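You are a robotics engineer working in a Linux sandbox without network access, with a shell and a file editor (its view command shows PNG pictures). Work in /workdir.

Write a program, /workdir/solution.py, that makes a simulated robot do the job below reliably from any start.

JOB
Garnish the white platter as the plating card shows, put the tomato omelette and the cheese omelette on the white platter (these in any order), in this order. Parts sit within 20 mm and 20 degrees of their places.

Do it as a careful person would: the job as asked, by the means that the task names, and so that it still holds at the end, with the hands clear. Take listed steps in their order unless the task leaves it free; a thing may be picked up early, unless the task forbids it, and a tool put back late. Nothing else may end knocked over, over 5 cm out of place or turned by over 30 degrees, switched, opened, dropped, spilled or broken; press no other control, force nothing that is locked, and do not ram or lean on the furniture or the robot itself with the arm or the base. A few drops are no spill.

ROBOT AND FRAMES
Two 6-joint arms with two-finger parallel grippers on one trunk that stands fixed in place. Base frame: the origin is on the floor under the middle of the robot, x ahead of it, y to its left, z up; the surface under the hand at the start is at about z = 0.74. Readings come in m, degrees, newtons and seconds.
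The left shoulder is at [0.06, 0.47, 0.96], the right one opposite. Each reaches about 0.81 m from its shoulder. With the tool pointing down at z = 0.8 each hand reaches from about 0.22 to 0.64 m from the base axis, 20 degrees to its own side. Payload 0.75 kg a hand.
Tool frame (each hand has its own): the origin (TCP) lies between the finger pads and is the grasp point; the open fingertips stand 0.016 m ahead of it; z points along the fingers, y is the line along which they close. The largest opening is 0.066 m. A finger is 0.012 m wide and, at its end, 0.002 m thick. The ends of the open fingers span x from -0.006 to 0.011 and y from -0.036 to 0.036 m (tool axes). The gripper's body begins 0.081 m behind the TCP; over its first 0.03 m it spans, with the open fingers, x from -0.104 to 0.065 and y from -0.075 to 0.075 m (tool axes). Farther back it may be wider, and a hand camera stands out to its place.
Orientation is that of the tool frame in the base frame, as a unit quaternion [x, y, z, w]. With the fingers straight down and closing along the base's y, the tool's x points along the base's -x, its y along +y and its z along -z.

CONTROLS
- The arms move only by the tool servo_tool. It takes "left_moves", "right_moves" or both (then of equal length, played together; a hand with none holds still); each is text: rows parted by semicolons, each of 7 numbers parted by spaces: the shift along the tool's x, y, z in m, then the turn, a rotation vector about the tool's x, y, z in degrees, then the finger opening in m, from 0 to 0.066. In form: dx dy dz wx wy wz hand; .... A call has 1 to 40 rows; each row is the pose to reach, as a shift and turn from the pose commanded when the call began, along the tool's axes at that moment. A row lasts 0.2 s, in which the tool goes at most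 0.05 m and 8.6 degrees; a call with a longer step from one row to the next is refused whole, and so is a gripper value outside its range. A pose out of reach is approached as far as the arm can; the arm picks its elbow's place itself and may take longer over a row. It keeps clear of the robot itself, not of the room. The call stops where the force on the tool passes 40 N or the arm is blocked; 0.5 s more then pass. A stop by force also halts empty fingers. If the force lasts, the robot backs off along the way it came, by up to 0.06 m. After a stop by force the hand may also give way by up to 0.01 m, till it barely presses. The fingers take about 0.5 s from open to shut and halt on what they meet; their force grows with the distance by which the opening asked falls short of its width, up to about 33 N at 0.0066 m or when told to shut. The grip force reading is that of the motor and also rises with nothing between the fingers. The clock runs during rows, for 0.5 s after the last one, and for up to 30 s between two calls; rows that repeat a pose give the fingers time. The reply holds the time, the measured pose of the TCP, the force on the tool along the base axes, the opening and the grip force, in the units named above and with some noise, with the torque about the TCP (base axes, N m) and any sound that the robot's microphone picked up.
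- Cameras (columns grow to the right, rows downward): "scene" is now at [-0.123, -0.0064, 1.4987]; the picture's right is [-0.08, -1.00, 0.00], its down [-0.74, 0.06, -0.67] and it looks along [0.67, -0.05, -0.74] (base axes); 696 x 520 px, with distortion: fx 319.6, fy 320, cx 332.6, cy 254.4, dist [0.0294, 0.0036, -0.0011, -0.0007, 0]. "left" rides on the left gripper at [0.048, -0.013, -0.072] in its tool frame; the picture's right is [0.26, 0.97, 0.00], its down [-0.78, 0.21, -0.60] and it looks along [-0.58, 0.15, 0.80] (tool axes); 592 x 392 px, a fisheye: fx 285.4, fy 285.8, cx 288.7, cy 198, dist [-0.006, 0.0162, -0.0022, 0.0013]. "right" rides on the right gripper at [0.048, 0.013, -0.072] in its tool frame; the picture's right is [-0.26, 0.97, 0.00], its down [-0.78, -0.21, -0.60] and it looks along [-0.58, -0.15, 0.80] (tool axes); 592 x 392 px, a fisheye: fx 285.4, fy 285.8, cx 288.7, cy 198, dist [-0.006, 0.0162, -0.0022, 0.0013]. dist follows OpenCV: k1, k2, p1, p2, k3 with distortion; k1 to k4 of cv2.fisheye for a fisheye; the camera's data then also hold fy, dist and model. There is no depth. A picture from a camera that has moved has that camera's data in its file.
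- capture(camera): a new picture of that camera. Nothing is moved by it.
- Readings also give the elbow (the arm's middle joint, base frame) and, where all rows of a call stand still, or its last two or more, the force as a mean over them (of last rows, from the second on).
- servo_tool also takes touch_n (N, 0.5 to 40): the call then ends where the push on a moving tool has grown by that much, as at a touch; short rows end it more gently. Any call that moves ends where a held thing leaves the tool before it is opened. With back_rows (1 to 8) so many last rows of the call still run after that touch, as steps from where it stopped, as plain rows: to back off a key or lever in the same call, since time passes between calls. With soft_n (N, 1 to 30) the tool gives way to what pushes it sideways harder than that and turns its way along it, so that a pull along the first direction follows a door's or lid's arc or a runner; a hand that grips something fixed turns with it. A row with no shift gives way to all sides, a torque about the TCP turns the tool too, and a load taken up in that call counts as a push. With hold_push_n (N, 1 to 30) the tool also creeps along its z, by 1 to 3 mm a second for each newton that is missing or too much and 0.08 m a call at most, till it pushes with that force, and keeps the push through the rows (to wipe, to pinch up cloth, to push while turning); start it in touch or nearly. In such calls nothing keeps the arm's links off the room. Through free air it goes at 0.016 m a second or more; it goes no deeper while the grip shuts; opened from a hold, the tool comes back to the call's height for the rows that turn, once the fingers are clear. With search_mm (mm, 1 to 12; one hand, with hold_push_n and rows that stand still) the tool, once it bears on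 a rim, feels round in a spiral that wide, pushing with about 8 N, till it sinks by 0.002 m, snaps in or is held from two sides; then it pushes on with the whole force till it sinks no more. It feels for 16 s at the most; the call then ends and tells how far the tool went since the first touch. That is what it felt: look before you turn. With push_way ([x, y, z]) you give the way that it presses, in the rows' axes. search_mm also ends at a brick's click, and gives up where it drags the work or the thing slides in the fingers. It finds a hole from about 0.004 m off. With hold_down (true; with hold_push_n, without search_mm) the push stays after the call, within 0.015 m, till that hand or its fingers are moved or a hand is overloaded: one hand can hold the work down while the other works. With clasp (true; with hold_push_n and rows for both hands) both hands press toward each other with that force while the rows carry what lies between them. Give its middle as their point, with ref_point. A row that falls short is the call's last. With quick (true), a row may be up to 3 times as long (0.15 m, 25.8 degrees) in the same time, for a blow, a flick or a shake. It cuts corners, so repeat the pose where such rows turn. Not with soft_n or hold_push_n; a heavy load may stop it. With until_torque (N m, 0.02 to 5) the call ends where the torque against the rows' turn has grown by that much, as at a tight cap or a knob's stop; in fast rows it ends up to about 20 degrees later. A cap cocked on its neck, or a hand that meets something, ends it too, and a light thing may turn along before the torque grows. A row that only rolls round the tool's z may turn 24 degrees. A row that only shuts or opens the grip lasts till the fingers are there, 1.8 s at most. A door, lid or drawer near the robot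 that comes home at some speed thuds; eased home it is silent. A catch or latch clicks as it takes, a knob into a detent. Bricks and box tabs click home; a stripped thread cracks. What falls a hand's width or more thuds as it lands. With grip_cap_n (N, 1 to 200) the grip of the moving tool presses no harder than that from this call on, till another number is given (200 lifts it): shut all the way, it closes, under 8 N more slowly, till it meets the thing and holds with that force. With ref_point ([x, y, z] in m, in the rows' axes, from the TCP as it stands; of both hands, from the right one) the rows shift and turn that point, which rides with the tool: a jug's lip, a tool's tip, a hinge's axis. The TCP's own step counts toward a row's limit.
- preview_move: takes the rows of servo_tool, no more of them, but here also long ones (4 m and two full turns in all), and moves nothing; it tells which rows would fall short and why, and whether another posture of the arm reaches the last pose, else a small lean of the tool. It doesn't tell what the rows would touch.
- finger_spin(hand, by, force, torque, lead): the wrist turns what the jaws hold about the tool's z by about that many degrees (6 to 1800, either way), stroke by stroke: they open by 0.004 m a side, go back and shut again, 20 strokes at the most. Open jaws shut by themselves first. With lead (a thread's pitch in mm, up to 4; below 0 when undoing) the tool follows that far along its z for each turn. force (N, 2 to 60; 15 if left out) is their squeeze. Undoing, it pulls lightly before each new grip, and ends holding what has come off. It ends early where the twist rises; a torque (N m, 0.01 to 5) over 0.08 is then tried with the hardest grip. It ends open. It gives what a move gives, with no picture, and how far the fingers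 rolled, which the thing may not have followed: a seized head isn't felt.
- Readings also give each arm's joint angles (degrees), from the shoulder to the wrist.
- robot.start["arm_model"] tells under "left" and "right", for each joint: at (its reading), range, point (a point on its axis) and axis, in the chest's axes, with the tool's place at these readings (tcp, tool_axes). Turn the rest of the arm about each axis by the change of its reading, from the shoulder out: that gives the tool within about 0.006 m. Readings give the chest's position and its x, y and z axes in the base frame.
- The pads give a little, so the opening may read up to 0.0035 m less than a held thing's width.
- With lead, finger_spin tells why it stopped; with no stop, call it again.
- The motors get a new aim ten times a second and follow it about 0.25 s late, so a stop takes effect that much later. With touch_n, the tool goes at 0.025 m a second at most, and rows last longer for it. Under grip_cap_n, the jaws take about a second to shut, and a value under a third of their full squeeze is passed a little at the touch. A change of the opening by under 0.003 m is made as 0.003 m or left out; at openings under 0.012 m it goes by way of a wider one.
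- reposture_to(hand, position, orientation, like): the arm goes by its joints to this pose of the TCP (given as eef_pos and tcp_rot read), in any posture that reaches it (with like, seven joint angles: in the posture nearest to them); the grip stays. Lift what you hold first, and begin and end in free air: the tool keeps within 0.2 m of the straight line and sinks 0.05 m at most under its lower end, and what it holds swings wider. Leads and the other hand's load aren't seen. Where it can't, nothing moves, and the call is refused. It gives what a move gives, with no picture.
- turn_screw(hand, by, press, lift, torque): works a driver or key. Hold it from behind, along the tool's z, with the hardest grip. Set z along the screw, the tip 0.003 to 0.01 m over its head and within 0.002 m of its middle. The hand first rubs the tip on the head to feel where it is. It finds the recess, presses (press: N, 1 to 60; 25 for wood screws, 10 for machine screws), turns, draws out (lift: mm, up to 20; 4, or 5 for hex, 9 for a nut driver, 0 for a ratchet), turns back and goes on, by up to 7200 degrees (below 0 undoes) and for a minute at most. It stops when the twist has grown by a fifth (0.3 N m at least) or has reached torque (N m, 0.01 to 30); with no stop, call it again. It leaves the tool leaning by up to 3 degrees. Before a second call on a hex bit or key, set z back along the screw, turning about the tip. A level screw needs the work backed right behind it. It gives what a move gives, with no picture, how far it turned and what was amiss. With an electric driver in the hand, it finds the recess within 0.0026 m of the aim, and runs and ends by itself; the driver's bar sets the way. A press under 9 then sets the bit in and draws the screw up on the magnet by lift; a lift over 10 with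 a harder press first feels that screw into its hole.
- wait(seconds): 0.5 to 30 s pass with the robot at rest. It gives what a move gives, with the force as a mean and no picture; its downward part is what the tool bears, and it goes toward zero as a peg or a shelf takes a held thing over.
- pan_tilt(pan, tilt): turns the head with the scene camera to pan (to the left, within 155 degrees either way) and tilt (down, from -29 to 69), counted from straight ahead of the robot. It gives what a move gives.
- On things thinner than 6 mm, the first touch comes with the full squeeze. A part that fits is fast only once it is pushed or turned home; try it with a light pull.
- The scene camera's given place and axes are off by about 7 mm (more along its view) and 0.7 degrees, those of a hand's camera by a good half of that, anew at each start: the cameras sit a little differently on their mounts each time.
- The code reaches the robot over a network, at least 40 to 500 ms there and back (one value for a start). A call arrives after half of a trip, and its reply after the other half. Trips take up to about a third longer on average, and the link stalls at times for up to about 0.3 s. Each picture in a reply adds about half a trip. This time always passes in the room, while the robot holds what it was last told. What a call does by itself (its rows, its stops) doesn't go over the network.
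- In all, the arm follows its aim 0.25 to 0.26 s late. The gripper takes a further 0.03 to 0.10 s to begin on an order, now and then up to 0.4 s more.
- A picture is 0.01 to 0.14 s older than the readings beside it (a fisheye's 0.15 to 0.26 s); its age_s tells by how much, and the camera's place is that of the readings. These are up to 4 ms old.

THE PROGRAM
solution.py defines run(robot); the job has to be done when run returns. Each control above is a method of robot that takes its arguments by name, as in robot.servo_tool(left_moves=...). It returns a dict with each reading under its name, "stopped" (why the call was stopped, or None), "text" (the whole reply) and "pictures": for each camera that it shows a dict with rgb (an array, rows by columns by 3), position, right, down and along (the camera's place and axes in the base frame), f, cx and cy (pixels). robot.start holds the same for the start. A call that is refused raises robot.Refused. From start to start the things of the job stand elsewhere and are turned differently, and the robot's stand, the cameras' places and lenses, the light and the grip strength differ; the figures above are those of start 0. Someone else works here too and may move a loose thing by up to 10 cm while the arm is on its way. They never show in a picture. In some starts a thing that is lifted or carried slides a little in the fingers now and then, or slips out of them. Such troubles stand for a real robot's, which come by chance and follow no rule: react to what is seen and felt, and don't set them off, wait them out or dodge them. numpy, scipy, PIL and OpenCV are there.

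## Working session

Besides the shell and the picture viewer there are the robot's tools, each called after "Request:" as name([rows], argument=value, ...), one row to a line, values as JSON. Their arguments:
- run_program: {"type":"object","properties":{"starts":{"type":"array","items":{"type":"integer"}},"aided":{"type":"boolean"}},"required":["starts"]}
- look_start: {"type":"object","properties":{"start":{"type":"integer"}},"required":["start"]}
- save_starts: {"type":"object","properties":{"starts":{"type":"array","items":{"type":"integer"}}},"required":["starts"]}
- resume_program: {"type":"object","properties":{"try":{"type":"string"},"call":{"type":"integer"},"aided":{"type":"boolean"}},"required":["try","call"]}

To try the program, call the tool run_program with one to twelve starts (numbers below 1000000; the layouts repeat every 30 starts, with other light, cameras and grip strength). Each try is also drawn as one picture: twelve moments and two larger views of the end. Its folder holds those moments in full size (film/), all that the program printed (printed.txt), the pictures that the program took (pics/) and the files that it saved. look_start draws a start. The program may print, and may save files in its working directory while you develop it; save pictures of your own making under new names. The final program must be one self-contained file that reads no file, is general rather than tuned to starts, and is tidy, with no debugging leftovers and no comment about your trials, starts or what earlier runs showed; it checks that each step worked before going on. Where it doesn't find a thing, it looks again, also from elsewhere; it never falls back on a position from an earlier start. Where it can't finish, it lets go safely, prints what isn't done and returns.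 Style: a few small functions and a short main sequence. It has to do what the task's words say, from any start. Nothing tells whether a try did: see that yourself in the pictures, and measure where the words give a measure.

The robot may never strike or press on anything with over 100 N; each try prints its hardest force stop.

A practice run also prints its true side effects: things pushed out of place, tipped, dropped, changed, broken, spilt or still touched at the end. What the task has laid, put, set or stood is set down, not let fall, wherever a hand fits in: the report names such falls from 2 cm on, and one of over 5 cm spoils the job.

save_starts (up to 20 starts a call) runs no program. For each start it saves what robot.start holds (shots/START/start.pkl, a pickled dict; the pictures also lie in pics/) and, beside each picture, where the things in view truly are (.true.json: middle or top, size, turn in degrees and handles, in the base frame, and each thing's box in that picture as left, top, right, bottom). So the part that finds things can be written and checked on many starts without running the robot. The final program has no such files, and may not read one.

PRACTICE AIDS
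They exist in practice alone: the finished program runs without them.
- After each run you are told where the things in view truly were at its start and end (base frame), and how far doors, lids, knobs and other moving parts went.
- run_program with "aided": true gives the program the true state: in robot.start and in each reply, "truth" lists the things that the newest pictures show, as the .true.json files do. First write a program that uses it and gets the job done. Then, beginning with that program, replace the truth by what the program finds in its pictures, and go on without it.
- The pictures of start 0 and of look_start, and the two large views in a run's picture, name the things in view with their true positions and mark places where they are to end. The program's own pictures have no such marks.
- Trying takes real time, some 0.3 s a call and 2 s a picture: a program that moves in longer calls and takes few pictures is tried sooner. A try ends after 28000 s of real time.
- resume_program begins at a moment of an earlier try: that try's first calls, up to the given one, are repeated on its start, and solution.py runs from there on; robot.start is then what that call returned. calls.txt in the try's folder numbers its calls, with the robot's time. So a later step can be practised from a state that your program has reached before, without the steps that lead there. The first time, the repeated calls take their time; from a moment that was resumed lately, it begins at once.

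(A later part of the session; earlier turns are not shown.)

```bash
cd /workdir/w && wc -l src/*.py && cat build.sh && cat src/a_geometry.py src/b_things.py
```

```text
   86 src/a_geometry.py
   71 src/b_things.py
  126 src/c_view.py
  105 src/d_hand.py
   54 src/e_calibrate.py
  147 src/f_world.py
  151 src/g_find.py
  740 total
#!/bin/bash
# build.sh [extra files...] -> core.py (importable) and ../solution.py
cd /workdir/w; cat src/*.py > core.py; cat core.py "$@" > ../solution.py
"""Garnish the white platter as the plating card shows, then put both omelettes in its middle.

Poses are 4x4 matrices in the base frame; lengths are in metres and angles in degrees.
"""
from dataclasses import dataclass
from itertools import product

import cv2
import numpy as np
from scipy.ndimage import map_coordinates
from scipy.spatial.transform import Rotation

TABLE = 0.74
OPEN = 0.066


class Trouble(Exception):
    """A step that cannot be finished."""


# ---------------------------------------------------------------- geometry

def pose(position=(0, 0, 0), rotation=np.eye(3)):
    position, rotation = np.asarray(position, float), np.asarray(rotation, float)
    result = np.zeros(np.broadcast_shapes(position.shape[:-1], rotation.shape[:-2]) + (4, 4))
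    result[..., :3, :3], result[..., :3, 3], result[..., 3, 3] = rotation, position, 1
    return result


def turn(yaw=0, lean=0, roll=0):
    """Turn about z; then lean so that a downward finger points ahead; then roll about x."""
    angles = np.stack(np.broadcast_arrays(yaw, -np.asarray(lean), roll), -1)
    return pose(rotation=Rotation.from_euler("ZYX", angles, degrees=True).as_matrix())


def angles_of(frame):
    return Rotation.from_matrix(frame[..., :3, :3]).as_euler("ZYX", degrees=True) * [1, -1, 1]


def nudge(values):
    """The pose given by a shift and a rotation vector."""
    return pose(values[:3], cv2.Rodrigues(np.radians(values[3:6]))[0])


def apply(frame, points):
    return np.asarray(points) @ np.swapaxes(frame[..., :3, :3], -1, -2) + frame[..., None, :3, 3]


def lifted(frame, height):
    return pose((0, 0, height)) @ frame


def length(vectors):
    return np.linalg.norm(vectors, axis=-1)


def unit(vectors):
    return vectors / (length(vectors)[..., None] + 1e-12)


def wrap(angle, period=360):
    return (angle + period / 2) % period - period / 2


def ring(radius, z, count=24):
    angle = np.linspace(0, 2 * np.pi, count, endpoint=False)
    return np.c_[radius * np.cos(angle), radius * np.sin(angle), np.full(count, z)]


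def rounded(size_x, size_y, radius, z):
    arc = ring(radius, z, 32)
    return np.concatenate([arc[np.arange(8 * k, 8 * k + 9) % 32] + [x * (size_x / 2 - radius), y * (size_y / 2 - radius), 0]
                           for k, (x, y) in enumerate([(1, 1), (-1, 1), (-1, -1), (1, -1)])])


def block(xs, ys, zs):
    return np.array(list(product(xs, ys, zs)), float)


def along(loop, count):
    """Evenly spaced points on a closed polygon."""
    loop = np.vstack([loop, loop[:1]])
    way = np.r_[0, np.cumsum(length(np.diff(loop, axis=0)))]
    steps = (np.arange(count) + 0.5) * way[-1] / count
    return np.stack([np.interp(steps, way, column) for column in loop.T], 1)


def lathe(*profile):
    return np.vstack([ring(radius / 1000, z / 1000) for radius, z in profile])


# ---------------------------------------------------------------- shapes

PLATTER = rounded(0.251, 0.331, 0.045, 0.0165)
BOARD = np.vstack([rounded(0.32, 0.21, 0.012, z) for z in (0.001, 0.012)])
CARD = np.array([[0, 0.21, 0.002], [0, -0.21, 0.002], [0.147, -0.21, 0.262], [0.147, 0.21, 0.262]])
PLATE = np.vstack([rounded(0.124, 0.205, 0.007, z) for z in (0.047, 0.0495)] + [block([0.075], (-0.096, 0.096), [0.047])])
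SPATULA = [rounded(0.05, 0.08, 0.01, 0.009), block((-0.003, 0.003), (-0.12, -0.04), [0.01]),
           rounded(0.02, 0.095, 0.008, 0.013) - [0, 0.163, 0]]

# Cross sections of a finger, with y counted outward from the fingertip's inner face.
FINGER = np.vstack([block((-0.0012, 0.0088), (0, 0.0011), [0.016]), block((-0.0187, 0.0192), (0.0046, 0.0228), [-0.035]),
                    block((-0.026, 0.026), (0.006, 0.036), [-0.050]), block((-0.026, 0.026), (0.006, 0.036), [-0.075])])
DOWN = pose(rotation=np.diag([-1, 1, -1]))


@dataclass(eq=False)
class Kind:
    """A kind of part: convex, centred on its origin, and gripped along its y axis."""
    name: str
    shape: np.ndarray
    colour: tuple  # log brightness, redness and yellowness, less those of the table
    faces: tuple = ()  # rims of its flat top and bottom
    round: bool = True
    slack: float = 0.0004  # how uneven its outline is
    contrast: np.ndarray = None  # what tells a ragged outline from the edges within it

    def outline(self, eye):
        """The silhouette, then those stretches of the faces' rims that are seen within it."""
        outer = along(silhouette(self.shape, eye), 48)
        rims = [along(silhouette(face, eye), 48) for face in self.faces if (eye[2] - face[0, 2]) * np.sign(face[0, 2]) > 0.02]
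        rims = [rim[length(unit(rim - eye)[:, None] - unit(outer - eye)).min(1) * length(eye) > 0.0027] for rim in rims]
        return [outer] + [rim for rim in rims if len(rim) > 3]


TRIANGLE = np.array([[35, 15.5, 0], [33, 19.5, 0], [-33, 19.5, 0], [-35, 15.5, 0], [-3, -19, 0], [3, -19, 0]]) / 1000
SLICES = (TRIANGLE + [0, 0, 0.007], TRIANGLE - [0, 0, 0.007])
BUN = lathe((8, 13), (17, 8), (26, 2), (20, -7), (10, -13))

TOMATO = Kind("tomato slice", lathe((21, 6.5), (21.6, 2), (21.5, -3), (18, -6.5)), (-0.25, 0.56, -0.04), (lathe((21, 6.5)),))
TOAST = Kind("toast triangle", np.vstack(SLICES), (-0.05, 0.07, 0.13), SLICES, round=False)
POT = Kind("relish pot", lathe((25, 13), (23, -13.5)), (-0.35, 0.5, 0), (lathe((25, 13)), lathe((21.8, 13))))
MUSHROOM = Kind("mushroom", lathe((4, 9.5), (9, 8), (14, 5), (16.3, 1), (16.8, -3), (16.5, -6.5), (14, -9.5)),
                (-0.3, 0.1, -0.01), (lathe((14, -9.5)),), slack=0.0007)
PARSLEY = Kind("parsley tuft", lathe((7, 11), (12.5, 6), (15.5, 0), (12.5, -6), (7, -11)), (-1, -0.57, 0.6),
               slack=0.002, contrast=np.array([-0.3, -0.3, 0.3]))
OMELETTE = Kind("omelette", BUN * ([2, 1, 1] - [0, 0.17, 0] * (BUN[:, :1] / 0.026) ** 2), (0.05, 0, 0),
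                round=False, slack=0.002, contrast=np.array([0.3, 0, 0.2]))

# The plating card, step by step: x ahead, y to the left and yaw, from the platter's middle.
PLATING = ([(TOMATO, x, 0.113, 0) for x in (0.075, 0.025, -0.025, -0.075)]
           + [(TOAST, 0.0805, y, -90) for y in (0.04, -0.04)]
           + [(POT, 0.0705, -0.112, 0)]
           + [(MUSHROOM, x, -0.117, 0) for x in (0.0155, -0.0315, -0.0785)]
           + [(PARSLEY, -0.0855, 0, 0)]
           + [(OMELETTE, -0.008, -0.032, -40), (OMELETTE, -0.002, 0.046, -40)])


@dataclass(eq=False)
class Part:
    kind: Kind
    frame: np.ndarray
    score: float = 0.0

    @property
    def centre(self):
        return self.frame[:3, 3]
```

```bash
cd /workdir/w && cat src/c_view.py src/d_hand.py
```

```text
# ---------------------------------------------------------------- pictures

def camera_pose(picture):
    axes = np.column_stack([picture["right"], picture["down"], picture["along"]])
    return pose(picture["position"], Rotation.from_matrix(axes).as_matrix())


def sample(image, pixels, outside=0):
    """The image's values at an array of pixel positions."""
    flat = np.asarray(pixels, np.float32).reshape(-1, 2)
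    padded = np.resize(flat, (len(flat) // 1000 + 1, 1000, 2))
    values = cv2.remap(image, padded, None, cv2.INTER_LINEAR, borderValue=(outside,) * 4)
    return values.reshape(-1, *image.shape[2:])[:len(flat)].reshape(pixels.shape[:-1] + image.shape[2:])


class View:
    """A picture as log brightness, redness and yellowness, with the pose of its camera."""

    def __init__(self, picture, hand=None):
        self.lens, self.hand, self.given = picture, hand, camera_pose(picture)
        self.frame, self.opening = self.given, hand and hand.opening
        red, green, blue = cv2.split(np.log(cv2.GaussianBlur(picture["rgb"].astype(np.float32), (0, 0), 0.8) + 10))
        self.colour = cv2.merge([(red + green + blue) / 3, red - green, green - blue])
        self.clear = np.ones(red.shape, np.float32)
        if hand:
            self.follow_hand()

    def follow_hand(self):
        """Place the camera by what is known of its arm, and mask the fingers."""
        self.frame = self.hand.true_camera(self.given)
        self.clear[:] = 0
        cv2.circle(self.clear, (int(self.lens["cx"]), int(self.lens["cy"])), 285, 1, -1)
        for side in (-1, 1):
            finger = (FINGER + [0, self.opening / 2, 0]) * [1, side, 1]
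            edges = np.linspace(finger[:, None], finger[None], 6).reshape(-1, 3)
            pixels = self.pixels(apply(np.linalg.inv(self.hand.mount @ nudge(self.hand.errors[:6])), edges))
            cv2.fillConvexPoly(self.clear, cv2.convexHull(pixels.astype(np.int32)), 0)
        self.clear = cv2.erode(self.clear, np.ones((7, 7)))

    def pixels(self, points):
        """Project points given in the camera's frame."""
        lens, k = self.lens, self.lens["dist"]
        x, y, z = np.moveaxis(points, -1, 0)
        if lens["model"] == "fisheye":
            radius = np.hypot(x, y) + 1e-12
            angle = np.minimum(np.arctan2(radius, z), 1.4)
            scale = angle * np.polyval([*k[::-1], 1], angle ** 2) / radius
            x, y = x * scale, y * scale
        else:
            x, y = x / np.maximum(z, 1e-3), y / np.maximum(z, 1e-3)
            square = x * x + y * y
            scale = np.polyval([k[4], k[1], k[0], 1], square) + 2 * k[2] * y + 2 * k[3] * x
            x, y = x * scale + k[3] * square, y * scale + k[2] * square
        return np.stack([x * lens["f"] + lens["cx"], y * lens["fy"] + lens["cy"]], -1)

    def project(self, points):
        return self.pixels(apply(np.linalg.inv(self.frame), points))

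    def magnification(self, point):
        return self.lens["f"] / length(self.frame[:3, 3] - point)

    def outline(self, kind, frame):
        seen = np.linalg.inv(self.frame) @ frame
        return [self.pixels(apply(seen, loop)) for loop in kind.outline(np.linalg.inv(seen)[:3, 3])]

    def look_up(self, pixels):
        """The colours at these pixels, and whether each is in clear view."""
        return sample(self.colour, pixels), sample(self.clear, pixels) > 0.99


def silhouette(shape, eye):
    """The corners of a convex shape's outline, clockwise as seen from the eye."""
    rays = shape - eye
    ahead = unit(unit(rays).mean(0))
    across = unit(np.cross(ahead, [0.6, 0.8, 0]))
    flat = rays @ np.c_[across, np.cross(ahead, across)] / np.maximum(rays @ ahead, 1e-3)[:, None]
    return shape[cv2.convexHull(flat.astype(np.float32), returnPoints=False)[:, 0]]


def outward(pixels):
    tangent = unit(np.roll(pixels, -1, -2) - np.roll(pixels, 1, -2))
    return np.stack([tangent[..., 1], -tangent[..., 0]], -1)


def find_edges(view, pixels, normals, reach, contrast=None):
    """A near and clear edge across each outline point, and how far it can be trusted.

    With a contrast (colour weights), only an outward drop of that colour counts."""
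    steps = np.arange(-reach - 1.5, reach + 1.6, 0.5)
    colours, clear = view.look_up(pixels[:, None] + steps[:, None] * normals[:, None])
    drop = colours[:, :-4] - colours[:, 4:]
    strength = (length(drop * [1, 2, 2]) if contrast is None else drop @ contrast).clip(0) * (clear[:, :-4] & clear[:, 4:])
    before, peak, after, steps = strength[:, :-2], strength[:, 1:-1], strength[:, 2:], steps[3:-3]
    peak = peak * (before > 0) * (after > 0) * (peak >= np.maximum(before, after))
    best = np.arange(len(peak)), (peak / (peak + 0.2) * (1 - 0.5 * (steps / reach) ** 2)).argmax(1)
    fine = np.clip((after - before) / (2 * (2 * peak - before - after) + 1e-6), -1, 1)[best]
    return pixels + (steps[best[1]] + fine / 2)[:, None] * normals, np.clip(peak[best] / 0.1 - 0.3, 0, 1)


def align(sights, values, spread, reaches, mean=None):
    """Adjust values until outlines lie on the edges in the pictures.

    sights(values) lists (view, pose of a thing in that camera's frame, outline, contrast), where
    outline(eye) gives closed loops of points; spread tells how far values may stray from their mean."""
    mean = values if mean is None else mean
    for reach in reaches:
        matches = []
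        for view, frame, outline, contrast in sights(values):
            loops = outline(np.linalg.inv(frame)[:3, 3])
            points, normals = np.vstack(loops), np.vstack([outward(view.pixels(apply(frame, loop))) for loop in loops])
            matches.append((points, normals, *find_edges(view, view.pixels(apply(frame, points)), normals, reach, contrast)))

        def misfit(trial):
            return np.concatenate([((view.pixels(apply(frame, points)) - edges) * normals).sum(1)
                                   for (view, frame, *_), (points, normals, edges, _) in zip(sights(trial), matches)])

        now, trust = misfit(values), np.concatenate([match[3] for match in matches])
        slopes = np.stack([(misfit(values + 1e-3 * step) - now) / 1e-3 for step in np.diag(spread)], 1)
        step = np.zeros(len(values))
        for width in np.geomspace(reach, reach / 5, 6):
            weighted = slopes.T * trust / (1 + ((now + slopes @ step) / width) ** 2) ** 2 / (reach / 2) ** 2
            step = -np.linalg.solve(weighted @ slopes + np.eye(len(values)), weighted @ now + (values - mean) / spread)
        values = values + step * spread
    return values


# ---------------------------------------------------------------- arms

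UPPER_ARM, FOREARM, WRIST = 0.3059, 0.3, 0.2
# Expected errors: camera mount (shift, turn), six joint zeros, sag of shoulder and elbow (degrees per metre).
ARM_SPREAD = np.array([0.003] * 3 + [0.4] * 3 + [1, 1.5, 1.5, 3, 3, 3] + [2, 2])


class Hand:
    """One arm. Its poses are true ones: it corrects its motors' readings by its own errors."""

    def __init__(self, robot, side):
        self.robot, self.side = robot, side
        self.shoulder = np.add(robot.start["chest position"], robot.start["arm_model"][side]["point"][1])
        self.facing = 25 if side == "right" else -35
        self.errors = np.zeros(len(ARM_SPREAD))
        self.read(robot.start)
        self.aim, self.grip = self.reading, OPEN
        self.mount = np.linalg.inv(self.reading) @ camera_pose(robot.start["pictures"][side])

    def read(self, reply):
        self.reading = pose(reply[self.side + "_eef_pos"], Rotation.from_quat(reply[self.side + "_tcp_rot"]).as_matrix())
        self.opening = reply[self.side + "_opening"]

    def posture(self, tool):
        """Wrist, elbow and the upper arm's rise for tool poses."""
        wrist = tool[..., :3, 3] - WRIST * tool[..., :3, 2]
        span = wrist - self.shoulder
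        cosine = (UPPER_ARM ** 2 + length(span) ** 2 - FOREARM ** 2) / (2 * UPPER_ARM * length(span))
        rise = (np.arcsin(unit(span)[..., 2]) + np.arccos(np.clip(cosine, -1, 1)))[..., None]
        elbow = self.shoulder + UPPER_ARM * (unit(span * [1, 1, 0]) * np.cos(rise) + np.sin(rise) * [0, 0, 1])
        return wrist, elbow, np.degrees(rise[..., 0])

    def reaches(self, tool):
        wrist, elbow, rise = self.posture(tool)
        span = length(wrist - self.shoulder)
        bend = np.degrees(np.arccos((unit(wrist - elbow) * tool[..., :3, 2]).sum(-1)))
        twist = wrap(angles_of(tool @ DOWN)[..., 0] - self.facing)
        return (0.18 < span) & (span < 0.6) & (rise > 10.5 - self.errors[7]) & (25 < bend) & (bend < 118) & (abs(twist) < 125)

    def true_tool(self, reading, errors=None):
        errors = self.errors if errors is None else errors
        wrist, elbow, _ = self.posture(reading)
        hinge = unit(np.cross([0, 0, 1], wrist - self.shoulder))
        forearm, tool = unit(wrist - elbow), reading[:3, 2]
        points = [self.shoulder, self.shoulder, elbow, wrist, wrist, wrist]
        axes = [np.array([0, 0, 1]), hinge, hinge, forearm, unit(np.cross(forearm, tool)), tool]
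        levers = (wrist + 0.08 * tool - np.array([self.shoulder, elbow])) @ np.cross(hinge, [0, 0, 1])
        angles = errors[6:12] + np.r_[0, errors[12:14] * (levers - [0.4, 0.25]), 0, 0, 0]
        for point, axis, angle in reversed(list(zip(points, axes, angles))):
            reading = nudge(np.r_[point, axis * angle]) @ pose(-point) @ reading
        return reading

    def true_camera(self, given, errors=None):
        errors = self.errors if errors is None else errors
        return self.true_tool(given @ np.linalg.inv(self.mount), errors) @ self.mount @ nudge(errors[:6])

    def reading_for(self, tool):
        reading = tool
        for _ in range(4):
            reading = reading @ np.linalg.inv(self.true_tool(reading)) @ tool
        return reading

    @property
    def tool(self):
        return self.true_tool(self.reading)

    def path(self, start, end, pace):
        """Poses from start to end, eased in and out; the wrist goes straight, so it stays within reach."""
        ends = np.array([start, end])
        angles = angles_of(ends @ DOWN)
        angles[:, 0] = wrap(angles[:, 0] - self.facing) + self.facing
        places = np.c_[self.posture(ends)[0][:, :2], ends[:, 2, 3]]
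        need = max(length(places[1] - places[0]) / pace, length(angles[1] - angles[0]) / 7.5)
        for count in range(int(need) + 2, 100):
            speeds = np.minimum(np.minimum(np.arange(1, count + 1), np.arange(count, 0, -1)), 2)
            share = np.r_[0, np.cumsum(speeds)][:, None] / speeds.sum()
            poses = turn(*(angles[0] + share * (angles[1] - angles[0])).T) @ DOWN
            poses[:, :3, 3] = places[0] + share * (places[1] - places[0]) + WRIST * poses[:, :3, 2] * [1, 1, 0]
            if length(np.diff(poses[:, :3, 3], axis=0)).max() < pace and np.diff(share, axis=0).max() * need <= 1:
                return list(poses[1:])

    def play(self, poses, **options):
        """Send motor poses as rows. Returns False if the arm was stopped."""
        for first in range(0, len(poses), 40):
            steps = np.linalg.inv(self.aim) @ np.array(poses[first:first + 40])
            rows = np.c_[steps[:, :3, 3], Rotation.from_matrix(steps[:, :3, :3]).as_rotvec(degrees=True)]
            text = "; ".join(" ".join(f"{value:.5f}" for value in [*row, self.grip]) for row in rows)
            reply = self.robot.servo_tool(**{self.side + "_moves": text}, **options)
            self.read(reply)
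            self.aim = self.aim @ steps[-1]
            if reply["stopped"] or length(self.aim[:3, 3] - self.reading[:3, 3]) > 0.035:
                self.aim = self.reading
                return False
        return True

    def move(self, *targets, pace=0.04):
        poses = [self.aim]
        for target in targets:
            poses += self.path(poses[-1], self.reading_for(target), pace)
        return self.play(poses[1:] + poses[-1:])

    def look(self):
        return View(self.robot.capture(camera=self.side)["pictures"][self.side], self)
```

```bash
cd /workdir/w && cat src/e_calibrate.py src/f_world.py
```

```text
# ---------------------------------------------------------------- the table's large things

WHITE, GREEN, GREY, RED = np.array([[1, -0.33, -0.67], [0, -1, 0.3], [-0.4, -0.7, 0], [0, 1, 0]])
LANDMARKS = {"platter": (PLATTER, WHITE), "board": (BOARD, GREEN), "card": (CARD, WHITE), "iron": (PLATE, GREY)}
CORNER, EXTENT = np.array([0.15, -0.70]), np.array([0.80, 1.25])


def table_grid(cell, z):
    """Points on a level plane over the work area; rows run along x."""
    rows, columns = np.indices(np.round(EXTENT / cell).astype(int))
    return np.dstack([CORNER[0] + rows * cell, CORNER[1] + columns * cell, np.full(rows.shape, z)])


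def paint(image, points, cell, value, corner=CORNER):
    """Fill the convex hull of points, seen from above."""
    pixels = np.round((points[:, 1::-1] - corner[::-1]) / cell * 16).astype(np.int32)
    return cv2.fillConvexPoly(image, cv2.convexHull(pixels), value, shift=4)


def on_table(x, y, yaw):
    return pose((x, y, TABLE)) @ turn(yaw)


def find_pattern(view, patches, yaws, low=(0.25, -0.55), cell=0.004):
    """Where flat outlines each have the most of their colour inside and the least around: x, y and yaw."""
    scores = []
    for outline, contrast in patches:
        grid = table_grid(cell, TABLE + outline[:, 2].max())
        image = view.look_up(view.project(grid))[0] @ contrast
        image = np.maximum(image, np.median(image))
        insides = [paint(np.zeros((129, 129)), apply(turn(yaw), outline), cell, 1, np.full(2, -64 * cell)) for yaw in yaws]
        arounds = [cv2.dilate(inside, np.ones((7, 7))) - inside for inside in insides]
        scores.append([cv2.filter2D(image, -1, a / a.sum() - b / b.sum()) for a, b in zip(insides, arounds)])
    score = np.maximum(scores, 0).prod(0) ** (1 / len(patches)) * ((grid[..., :2] > low) & (grid[..., :2] < np.add(low, (0.5, 0.9)).clip(max=(0.9, 0.36)))).all(-1)
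    if score.max() < 0.08:
        raise Trouble("the platter, the board, the card or the iron is not to be seen")
    turned, row, column = np.unravel_index(score.argmax(), score.shape)
    return [*grid[row, column, :2], yaws[turned]]


def find_landmarks(view):
    platter = find_pattern(view, [(PLATTER, WHITE)], range(-45, 46, 3))
    board = find_pattern(view, [(BOARD, GREEN)], range(-90, 90, 3))
    card = find_pattern(view, [(block((0, 0.05), (-0.213, 0.213), [0.002]), WHITE)], range(-20, 21, 2), (platter[0] + 0.125, -0.55))
    iron = find_pattern(view, [(PLATE, GREY), (block((-0.15, -0.07), (-0.09, 0.09), [0.05]), RED)], range(-20, 21, 4), (0.25, 0))
    return np.array([platter, board, card, iron])


def landmark_sights(view, camera, places):
    inverse = np.linalg.inv(camera)
    return [(view, inverse @ on_table(*place), lambda eye, shape=shape: [along(silhouette(shape, eye), 120)], contrast)
            for place, (shape, contrast) in zip(places, LANDMARKS.values())]


# ---------------------------------------------------------------- obstacles and free paths

CELL = 0.002
MARGINS = (0, 0.002, 0.006, 0.012)


def hand_points(opening):
    """Points on the lower side of the fingers, and of the rail, the cameras and the wrist."""
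    share = np.array([0, 0.08, 0.16, 0.28, 0.45, 0.7, 1])[:, None, None]
    finger = (FINGER[:4] + share * (FINGER[4:8] - FINGER[:4])).reshape(-1, 3)
    finger = np.vstack([finger, (finger[0::4] + finger[3::4]) / 2, FINGER[8:]]) + [0, opening / 2, 0]
    body = [block((-0.035, 0, 0.03), np.linspace(-0.078, 0.078, 9), (-0.07, -0.1)),
            block((0.045, 0.066), (-0.025, 0, 0.025), (-0.069, -0.09)),
            block((-0.11, -0.085, -0.06), (-0.026, 0, 0.026), (-0.09, -0.135)),
            block((-0.04, 0.04), (-0.04, 0.04), (-0.15, -0.23))]
    return np.vstack([finger, finger * [1, -1, 1]]), np.vstack(body)


class Relief:
    """Heights over the table, widened by each of the margins."""

    def __init__(self, world, without=None, bare=False):
        grid = table_grid(CELL, TABLE)
        heights = np.full(grid.shape[:2], TABLE, np.float32)
        heights[grid[..., 0] < 0.19] = 0.85
        heights[grid[..., 1] > 0.5] = 1.0
        heights[grid[..., 1] < -0.66] = 1.3
        for frame, points in [(world.board, BOARD)] + ([] if bare else world.solids(without)):
            points = apply(frame, points)
            heights = np.maximum(heights, paint(np.zeros_like(heights), points, CELL, points[:, 2].max()))
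        for frame, profile in world.slopes():
            heights = np.maximum(heights, TABLE + profile(*np.moveaxis(apply(np.linalg.inv(frame), grid), -1, 0)[:2]))
        disks = [cv2.getStructuringElement(cv2.MORPH_ELLIPSE, (2 * round(margin / CELL) + 1,) * 2) for margin in MARGINS]
        self.grid, self.heights = grid, heights.astype(np.float32)
        self.maps = np.dstack([cv2.dilate(heights, disk) for disk in disks])

    def overlap(self, points):
        """For each margin, how far a set of points must rise to be clear."""
        cells = np.clip(np.round((points[..., :2] - CORNER) / CELL).astype(int), 0, np.array(self.maps.shape[:2]) - 1)
        return (self.maps[cells[..., 0], cells[..., 1]] - points[..., 2:]).max(-2)


def platter_profile(x, y):
    beyond = np.stack([abs(x) - 0.08, abs(y) - 0.12], -1)
    edge = length(np.maximum(beyond, 0)) - 0.0455
    return np.where(edge < 0, np.interp(edge, [-0.02, -0.004], [0.006, 0.017]), 0)


def card_profile(x, y):
    return np.where((abs(y) < 0.213) & (x > -0.002), np.interp(x, [0, 0.15, 0.45], [0.004, 0.265, 0.3]), 0)


def iron_profile(x, y):
    """The hot plate with its two wells and its handle, and the open lid behind it."""
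    lengthwise, crosswise = 0.86 * x + 0.51 * (abs(y) - 0.0515), 0.86 * (abs(y) - 0.0515) - 0.51 * x
    inside = 0.08 - np.hypot(lengthwise, abs(crosswise) + 0.043)
    height = np.interp(x, [0.06, 0.062, 0.076, 0.135], [0.05, 0.06, 0.06, 0.29]) - np.clip(2 * inside, 0, 0.016)
    return np.where((abs(y) < 0.107) & (x > -0.155) & (x < 0.18), height, 0)


class World:
    """What is known of the table."""

    def __init__(self):
        self.places = np.zeros((4, 3))
        self.spatula, self.parts = None, []

    platter = property(lambda self: on_table(*self.places[0]))
    board = property(lambda self: on_table(*self.places[1]))
    card = property(lambda self: on_table(*self.places[2]))
    iron = property(lambda self: on_table(*self.places[3]))

    def solids(self, without=None):
        spatula = [] if self.spatula is None else [(self.spatula, piece) for piece in SPATULA]
        return spatula + [(part.frame, part.kind.shape) for part in self.parts if part is not without]

    def slopes(self):
        return [(self.platter, platter_profile), (self.card, card_profile), (self.iron, iron_profile)]


def rest_pose(hand):
    return pose((0.29, hand.shoulder[1] * 0.93, 1.0)) @ DOWN


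def travel(hand, relief, target, load=None, gap=0.025):
    """Go to a pose: up as far as the way needs, across, and down."""
    points = np.vstack([*hand_points(hand.grip), *([] if load is None else [load])])
    start = hand.true_tool(hand.aim)
    middle = hand.path(start, target, 0.05)
    middle = middle[len(middle) // 2]
    routes = []
    for back in (0, 0.08, 0.16):
        stops = [start, *([pose((-back, 0, 0)) @ middle] if back else []), target]
        way = np.array([start] + [step for a, b in zip(stops, stops[1:]) for step in hand.path(a, b, 0.02)])
        level = (way[:, 2, 3] + relief.overlap(apply(way, points))[:, -1]).max() + gap
        stops = [lifted(stop, max(level - stop[2, 3], 0)) for stop in stops]
        routes.append((level + back / 8 + (not hand.reaches(np.array(stops[1:])).all()), back, stops))
    stops = min(routes)[2]
    stops = stops[int(stops[0][2, 3] - start[2, 3] < 0.002):] + [target] * int(stops[-1][2, 3] - target[2, 3] > 0.001)
    return hand.move(*stops, pace=0.045 if load is None else 0.03)


def viewpoint(hand, relief, point, distance, yaw, lean):
    """The free pose nearest to the wanted yaw and lean that has the point in clear view; None if there is none."""
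    options = block(np.arange(-120, 121, 10), np.arange(-20, 51, 5), (0, 0.04, 0.1))
    ahead = distance + options[:, 2]
    sight = np.c_[-0.25 * (ahead - 0.06), 0 * ahead, ahead]
    poses = pose(point) @ turn(yaw + options[:, 0], options[:, 1]) @ DOWN @ pose(-sight)
    free = relief.overlap(apply(poses, np.vstack(hand_points(OPEN))))[:, -1] < -0.015
    cost = abs(options[:, 0]) / 2 + abs(options[:, 1] - lean) + 800 * options[:, 2] + np.where(free & hand.reaches(poses), 0, np.inf)
    return poses[cost.argmin()] if np.isfinite(cost.min()) else None


def look_at(hand, world, point, distance, yaw, lean):
    relief = Relief(world)
    target = viewpoint(hand, relief, point, distance, yaw, lean)
    if target is not None:
        travel(hand, relief, target)
    return hand.look()


def finger_sights(view, camera):
    """The edges of the open fingers, which show how a camera sits on its hand."""
    corners = FINGER[[4, 0, 2]].tolist() + [FINGER[3] + 0.7 * (FINGER[7] - FINGER[3])]
    edge = np.vstack([np.linspace(a, b, count + 2)[1:-1] for a, b, count in zip(corners, corners[1:], (40, 12, 30))])
    edge = edge + [0, OPEN / 2, 0]
    return [(view, np.linalg.inv(camera), lambda eye: [edge, (edge * [1, -1, 1])[::-1]], np.array([-0.3, 0, 0]))]


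def calibrate(world, hands, overview, views, reaches):
    """Fit the arms' errors, the scene camera and the landmarks to the outlines in all views."""
    spread = np.r_[[0.006] * 3, [0.6] * 3, [0.03, 0.03, 5] * 4, ARM_SPREAD, ARM_SPREAD]
    mean = np.r_[np.zeros(6), world.places.ravel(), 0 * ARM_SPREAD, 0 * ARM_SPREAD]

    def sights(values):
        errors = dict(zip(hands, values[18:].reshape(2, -1)))
        cameras = [overview.given @ nudge(values[:6])] + [view.hand.true_camera(view.given, errors[view.hand]) for view in views]
        found = [landmark_sights(view, camera, values[6:18].reshape(4, 3)) for view, camera in zip([overview, *views], cameras)]
        return sum(found + [finger_sights(hand.fingers, hand.mount @ nudge(errors[hand][:6])) for hand in hands], [])

    values = align(sights, np.r_[world.scene_errors, world.places.ravel(), hands[0].errors, hands[1].errors], spread, reaches, mean)
    world.scene_errors, world.places = values[:6], values[6:18].reshape(4, 3)
    hands[0].errors, hands[1].errors = values[18:].reshape(2, -1)
    overview.frame = overview.given @ nudge(world.scene_errors)
    for view in views:
        view.follow_hand()
```

```bash
cd /workdir/w && cat src/g_find.py e5.py dev_tail.py
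```

```text
# ---------------------------------------------------------------- finding the parts

def edge_field(image, floor):
    """Edge directions as complex numbers with doubled angles, of size near 1 where the step is above floor."""
    slope = (cv2.Sobel(image, -1, 1, 0) + 1j * cv2.Sobel(image, -1, 0, 1)) / 8
    field = (np.atleast_3d(slope) ** 2).sum(-1)
    return field / (abs(field) + floor ** 2)


class Chart:
    """Several views blended into one picture from straight above, in colours relative to the table's."""

    def __init__(self, world, views):
        self.grid, ground = table_grid(CELL, TABLE), Relief(world, bare=True).heights
        self.grid[..., 2] = cv2.GaussianBlur(np.minimum(ground, TABLE + 0.04), (0, 0), 3) + 0.011
        wood = (ground == TABLE) & (abs(self.grid[..., 0] - world.places[1, 0] - 0.07) < 0.25) & (abs(self.grid[..., 1] + 0.1) < 0.5)
        total, weights = 0, 1e-9
        for view in views:
            colour, clear = view.look_up(view.project(self.grid))
            rays = view.frame[:3, 3] - self.grid
            weight = cv2.blur(cv2.erode(clear * 1.0, np.ones((7, 7))), (7, 7)) * unit(rays)[..., 2] ** 8 / length(rays) ** 3
            if view is views[0]:
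                colour = first = colour - np.median(colour[wood], 0)
            total += weight[..., None] * (colour - np.median((colour - first)[(weight > weight.max() / 5) & (ground < 0.8)], 0))
            weights += weight
        self.colour, self.ground = total / weights[..., None], ground
        self.edges = edge_field(self.colour * [1, 2, 2], 0.04)

    def likeness(self, colour):
        return np.exp(-length((self.colour - colour) / [0.5, 0.16, 0.14]) ** 2 / (1 + abs(colour[1]) + abs(colour[2])) ** 2)

    def match(self, pieces, colour, yaws):
        """For each cell, how well a footprint fits there by its edges and its first piece's colour, and at which yaw."""
        size, likeness, scores = int(length(np.vstack(pieces)).max() / CELL) + 4, self.likeness(colour), []
        for yaw in yaws:
            masks = [paint(np.zeros((2 * size + 1,) * 2), apply(turn(yaw), piece), CELL, 1, np.full(2, -size * CELL)) for piece in pieces]
            rim = edge_field(cv2.GaussianBlur(np.max(masks, 0), (0, 0), 1), 0.15)
            edges = cv2.filter2D(self.edges.real, -1, rim.real) + cv2.filter2D(self.edges.imag, -1, rim.imag)
            scores.append(edges / abs(rim).sum() * cv2.filter2D(likeness, -1, masks[0] / masks[0].sum()).clip(0) ** 0.5)
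        return np.max(scores, 0) * (self.ground < TABLE + 0.058), np.array(yaws)[np.argmax(scores, 0)]

    def candidates(self, kind, taken, count):
        """The likeliest places for a kind of part, away from the points that are taken."""
        score, yaw = self.match([kind.shape], kind.colour, [0] if kind.round else range(0, 360, 10))
        if kind is not OMELETTE:
            score *= self.ground < TABLE + 0.03
        if kind is POT:
            score *= cv2.filter2D(self.likeness((-0.6, -0.1, -0.35)), -1, np.pad(np.zeros((15, 15)), 6, constant_values=0.01))
        found = []
        for _ in range(count):
            for point in taken + [frame[:3, 3] for frame, _ in found]:
                score[length(self.grid[..., :2] - point[:2]) < 0.03] = 0
            cell = np.unravel_index(score.argmax(), score.shape)
            found.append((pose(self.grid[cell]) @ turn(yaw[cell]), score[cell]))
        return found


def outline_score(kind, frame, views):
    """The share of a part's visible outline that lies on edges in the views; its faces' rims add to that."""
    outer, inner = [], []
    for view in views:
        slack = 0.6 + kind.slack * view.magnification(frame[:3, 3])
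        for index, pixels in enumerate(view.outline(kind, frame)):
            edges, trust = find_edges(view, pixels, outward(pixels), round(1 + 1.5 * slack), kind.contrast)
            hits = trust * np.exp(-(length(edges - pixels) / slack) ** 2 / 2)
            (inner if index else outer).extend(hits[view.look_up(pixels)[1]] - 0.3 * bool(index))
    return (sum(outer) + sum(inner) / 2) / max(len(outer), 30)


def fit_part(kind, frame, views, spread, reaches):
    """Shift and turn a part, by about spread, until its outline lies on the edges in the views."""
    def placed(values):
        return pose(frame[:3, 3]) @ nudge(values) @ pose(rotation=frame[:3, :3])

    def sights(values):
        there = placed(values)
        return [(view, inverse @ there, kind.outline, kind.contrast) for view, inverse in zip(views, inverses)]

    inverses = [np.linalg.inv(view.frame) for view in views]
    frame = placed(align(sights, np.zeros(6), np.array(spread), reaches))
    return Part(kind, frame, outline_score(kind, frame, views))


def best_views(views, point, count=4):
    around = point + ring(0.02, 0, 8)
    worth = [view.look_up(view.project(around))[1].mean() ** 2 / length(view.frame[:3, 3] - point) for view in views]
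    return [views[index] for index in np.argsort(worth)[::-1][:count] if worth[index] > 0]


def sweep(kind, frames, views, rise):
    """The frames, each shifted to where its outline best follows the edges in the views, best first."""
    steps = np.arange(-0.018, 0.019, 0.003)
    shifts, centre = block(steps, steps, np.arange(-0.002, rise + 0.003, 0.002)), frames[0][:3, 3]
    scores = np.zeros((len(frames), len(shifts)))
    for view in views:
        field = edge_field(view.colour * [1, 2, 2], 0.03) * view.clear
        field = cv2.GaussianBlur(np.dstack([field.real, field.imag]), (0, 0), 0.0013 * view.magnification(centre))
        offsets = view.project(centre + shifts) - view.project(centre[None])
        for score, frame in zip(scores, frames):
            loops = view.outline(kind, frame)
            across = (np.vstack([outward(loop) for loop in loops])[::2] @ [1, 1j]) ** 2
            score += sample(field, np.vstack(loops)[::2] + offsets[:, None]).reshape(len(shifts), -1) @ across.view(float)
    return [pose(shifts[scores[index].argmax()]) @ frames[index] for index in np.argsort(-scores.max(1))]


def locate(kind, guess, views, ground):
    """The pose near a guess that fits the views best: lying flat, or else leaning, on edge or overturned."""
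    views, yaw = best_views(views, guess[:3, 3]), angles_of(guess)[0]
    if not views:
        return Part(kind, guess)
    nearby = ground.heights[length(ground.grid[..., :2] - guess[:2, 3]) < 0.012 + length(kind.shape).max()]
    low, rise = nearby.min(), min(np.ptp(nearby), 0.016)
    scale = max(view.magnification(guess[:3, 3]) for view in views) / 1000

    def best_fit(turns, tilt):
        starts = [pose((*guess[:2, 3], low - apply(each, kind.shape)[:, 2].min())) @ each for each in turns]
        if kind.contrast is None:
            starts, reaches = sweep(kind, starts, views, rise)[:5], np.array([3, 2, 1, 0])
        else:
            starts, reaches = [lifted(starts[0], rise / 2 * (kind is PARSLEY))], np.array([14, 10, 7, 5, 4])
        spread = [0.01, 0.01, 0.002 + rise / 4, tilt, tilt, 15]
        return max((fit_part(kind, start, views, spread, np.round(2 + scale * reaches)) for start in starts), key=lambda part: part.score)

    fits = [(0, best_fit(turn(yaw + np.arange(0, 360 if kind is TOAST else 1, 10)), 0.01))]
    if kind is TOAST:
        fits.append((0.08, best_fit(turn(np.arange(0, 360, 10), 0, -90), 3)))
    if kind.contrast is None and rise > 0.002:
        for doubt, tilts in [(0.05, (15, 30, 45))] + [(0.15, (130, 145))] * (kind is MUSHROOM):
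            ways = block(range(0, 360, 40), tilts, [0] if kind.round else (-10, 0, 10))
            fits.append((doubt, best_fit([turn(way, tilt) @ turn(yaw + spin - way) for way, tilt, spin in ways], 12 if doubt < 0.1 else 4)))
    return max(fits, key=lambda fit: fit[1].score - fit[0])[1]


def find_parts(world, views):
    """Look for the spatula and for as many parts of each kind as the card needs."""
    chart = Chart(world, views)
    score, yaw = chart.match(SPATULA, (0, 0.35, 0.35), range(-30, 31))
    cell = np.unravel_index(score.argmax(), score.shape)
    world.spatula = on_table(*chart.grid[cell][:2], yaw[cell]) if score[cell] > 0.25 else None
    world.parts = []
    ground = Relief(world)
    for kind in (POT, PARSLEY, TOMATO, OMELETTE, TOAST, MUSHROOM):
        needed, found = sum(step[0] is kind for step in PLATING), []
        for guess, likeness in chart.candidates(kind, [part.centre for part in world.parts], needed + 4):
            if sum(worth > 1.05 for worth, _ in found) < needed and likeness > 0.1:
                part = locate(kind, guess, views[1:], ground)
                others = world.parts + [other for _, other in found]
                if part.score > 0.3 and all(length(part.centre - other.centre) > 0.025 for other in others):
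                    found.append((part.score + likeness, part))
        world.parts += [part for _, part in sorted(found, key=lambda pair: -pair[0])[:needed]]
def run(robot):
    right, left = hands = Hand(robot,'right'), Hand(robot,'left')
    for h in hands: h.move(rest_pose(h))
    robot.pan_tilt(pan=-10,tilt=52)
    ov=View(robot.capture(camera='scene')['pictures']['scene'])
    world=World(); world.places=find_landmarks(ov); world.scene_errors=np.zeros(6)
    T={}
    for x in robot.start['truth']:
        if 'centre' in x: T[(x['name'],tuple(x['centre']))]=x
    P,B,I=world.platter,world.board,world.iron
    views=[]
    for h,stations in [(left,[(I,(-.03,0),.19,0,0),(I,(0,0),.16,-60,10),(P,(0,.03),.2,-30,15),(P,(-.02,.03),.17,-95,10),(P,(.02,.06),.12,-55,35),(P,(0,.12),.15,25,0)]),
        (right,[(P,(.02,.03),.13,55,35),(P,(0,-.06),.19,15,-10),(B,(.13,.17),.17,35,15),(B,(.25,-.02),.17,5,20),(B,(.13,-.02),.2,0,5),(B,(0,-.05),.19,75,0),(B,(.02,0),.2,0,0),(B,(0,.03),.19,-70,0),(B,(-.11,0),.2,0,-5)])]:
        for f,pt,d,yaw,lean in stations:
            views.append(look_at(h,world,apply(f,[[*pt,0]])[0],d,yaw,lean))
        h.fingers=View(dict(views[-1].lens,rgb=np.max([v.lens['rgb'] for v in views if v.hand is h],0)))
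        if h is left: travel(h,Relief(world),rest_pose(h))
    calibrate(world,hands,ov,views,(40,30,20,14,10,6,4,3))
    print(np.round(right.errors[6:],1),np.round(left.errors[6:],1))
    for x in T.values():
        if x['name'].split()[-1] in('slice','mushroom','triangle','pot','tuft'):
            c=np.array(x['centre']); az=np.degrees(np.arctan2(c[1]+.47,c[0]-.06))
            for dy,d in ((-30,.085),(30,.055)):
                look_at(right,world,c,d,az+dy,10); NOTES.append((len(REC.log)-1,x))
    travel(right,Relief(world),rest_pose(right))
    for x in T.values():
        if 'omelette' in x['name'] and 'lid' not in x['name']:
            for yaw,d in ((0,.1),(28 if 'tom' in x['name'] else -32,.055)):
                look_at(left,world,np.array(x['centre']),d,yaw,10); NOTES.append((len(REC.log)-1,x))

# ---- dev recorder
import pickle as _pickle, traceback as _tb
class _Rec:
    def __init__(s, robot): s._r=robot; s.start=robot.start; s.Refused=robot.Refused; s.log=[]
    def __getattr__(s, name):
        def call(**kw):
            r=getattr(s._r,name)(**kw)
            c=dict(r); c['pictures']={k:{a:b for a,b in v.items() if a!='rgb'} for k,v in r.get('pictures',{}).items()}
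            s.log.append((name,kw,c)); return r
        return call
NOTES=[]
_run=run
def run(robot):
    rec=_Rec(robot); globals()['REC']=rec
    try: _run(rec)
    except Exception: print(_tb.format_exc()[-1200:])
    finally:
        st=dict(robot.start); _pickle.dump((st,rec.log,NOTES),open('log.pkl','wb'))
```

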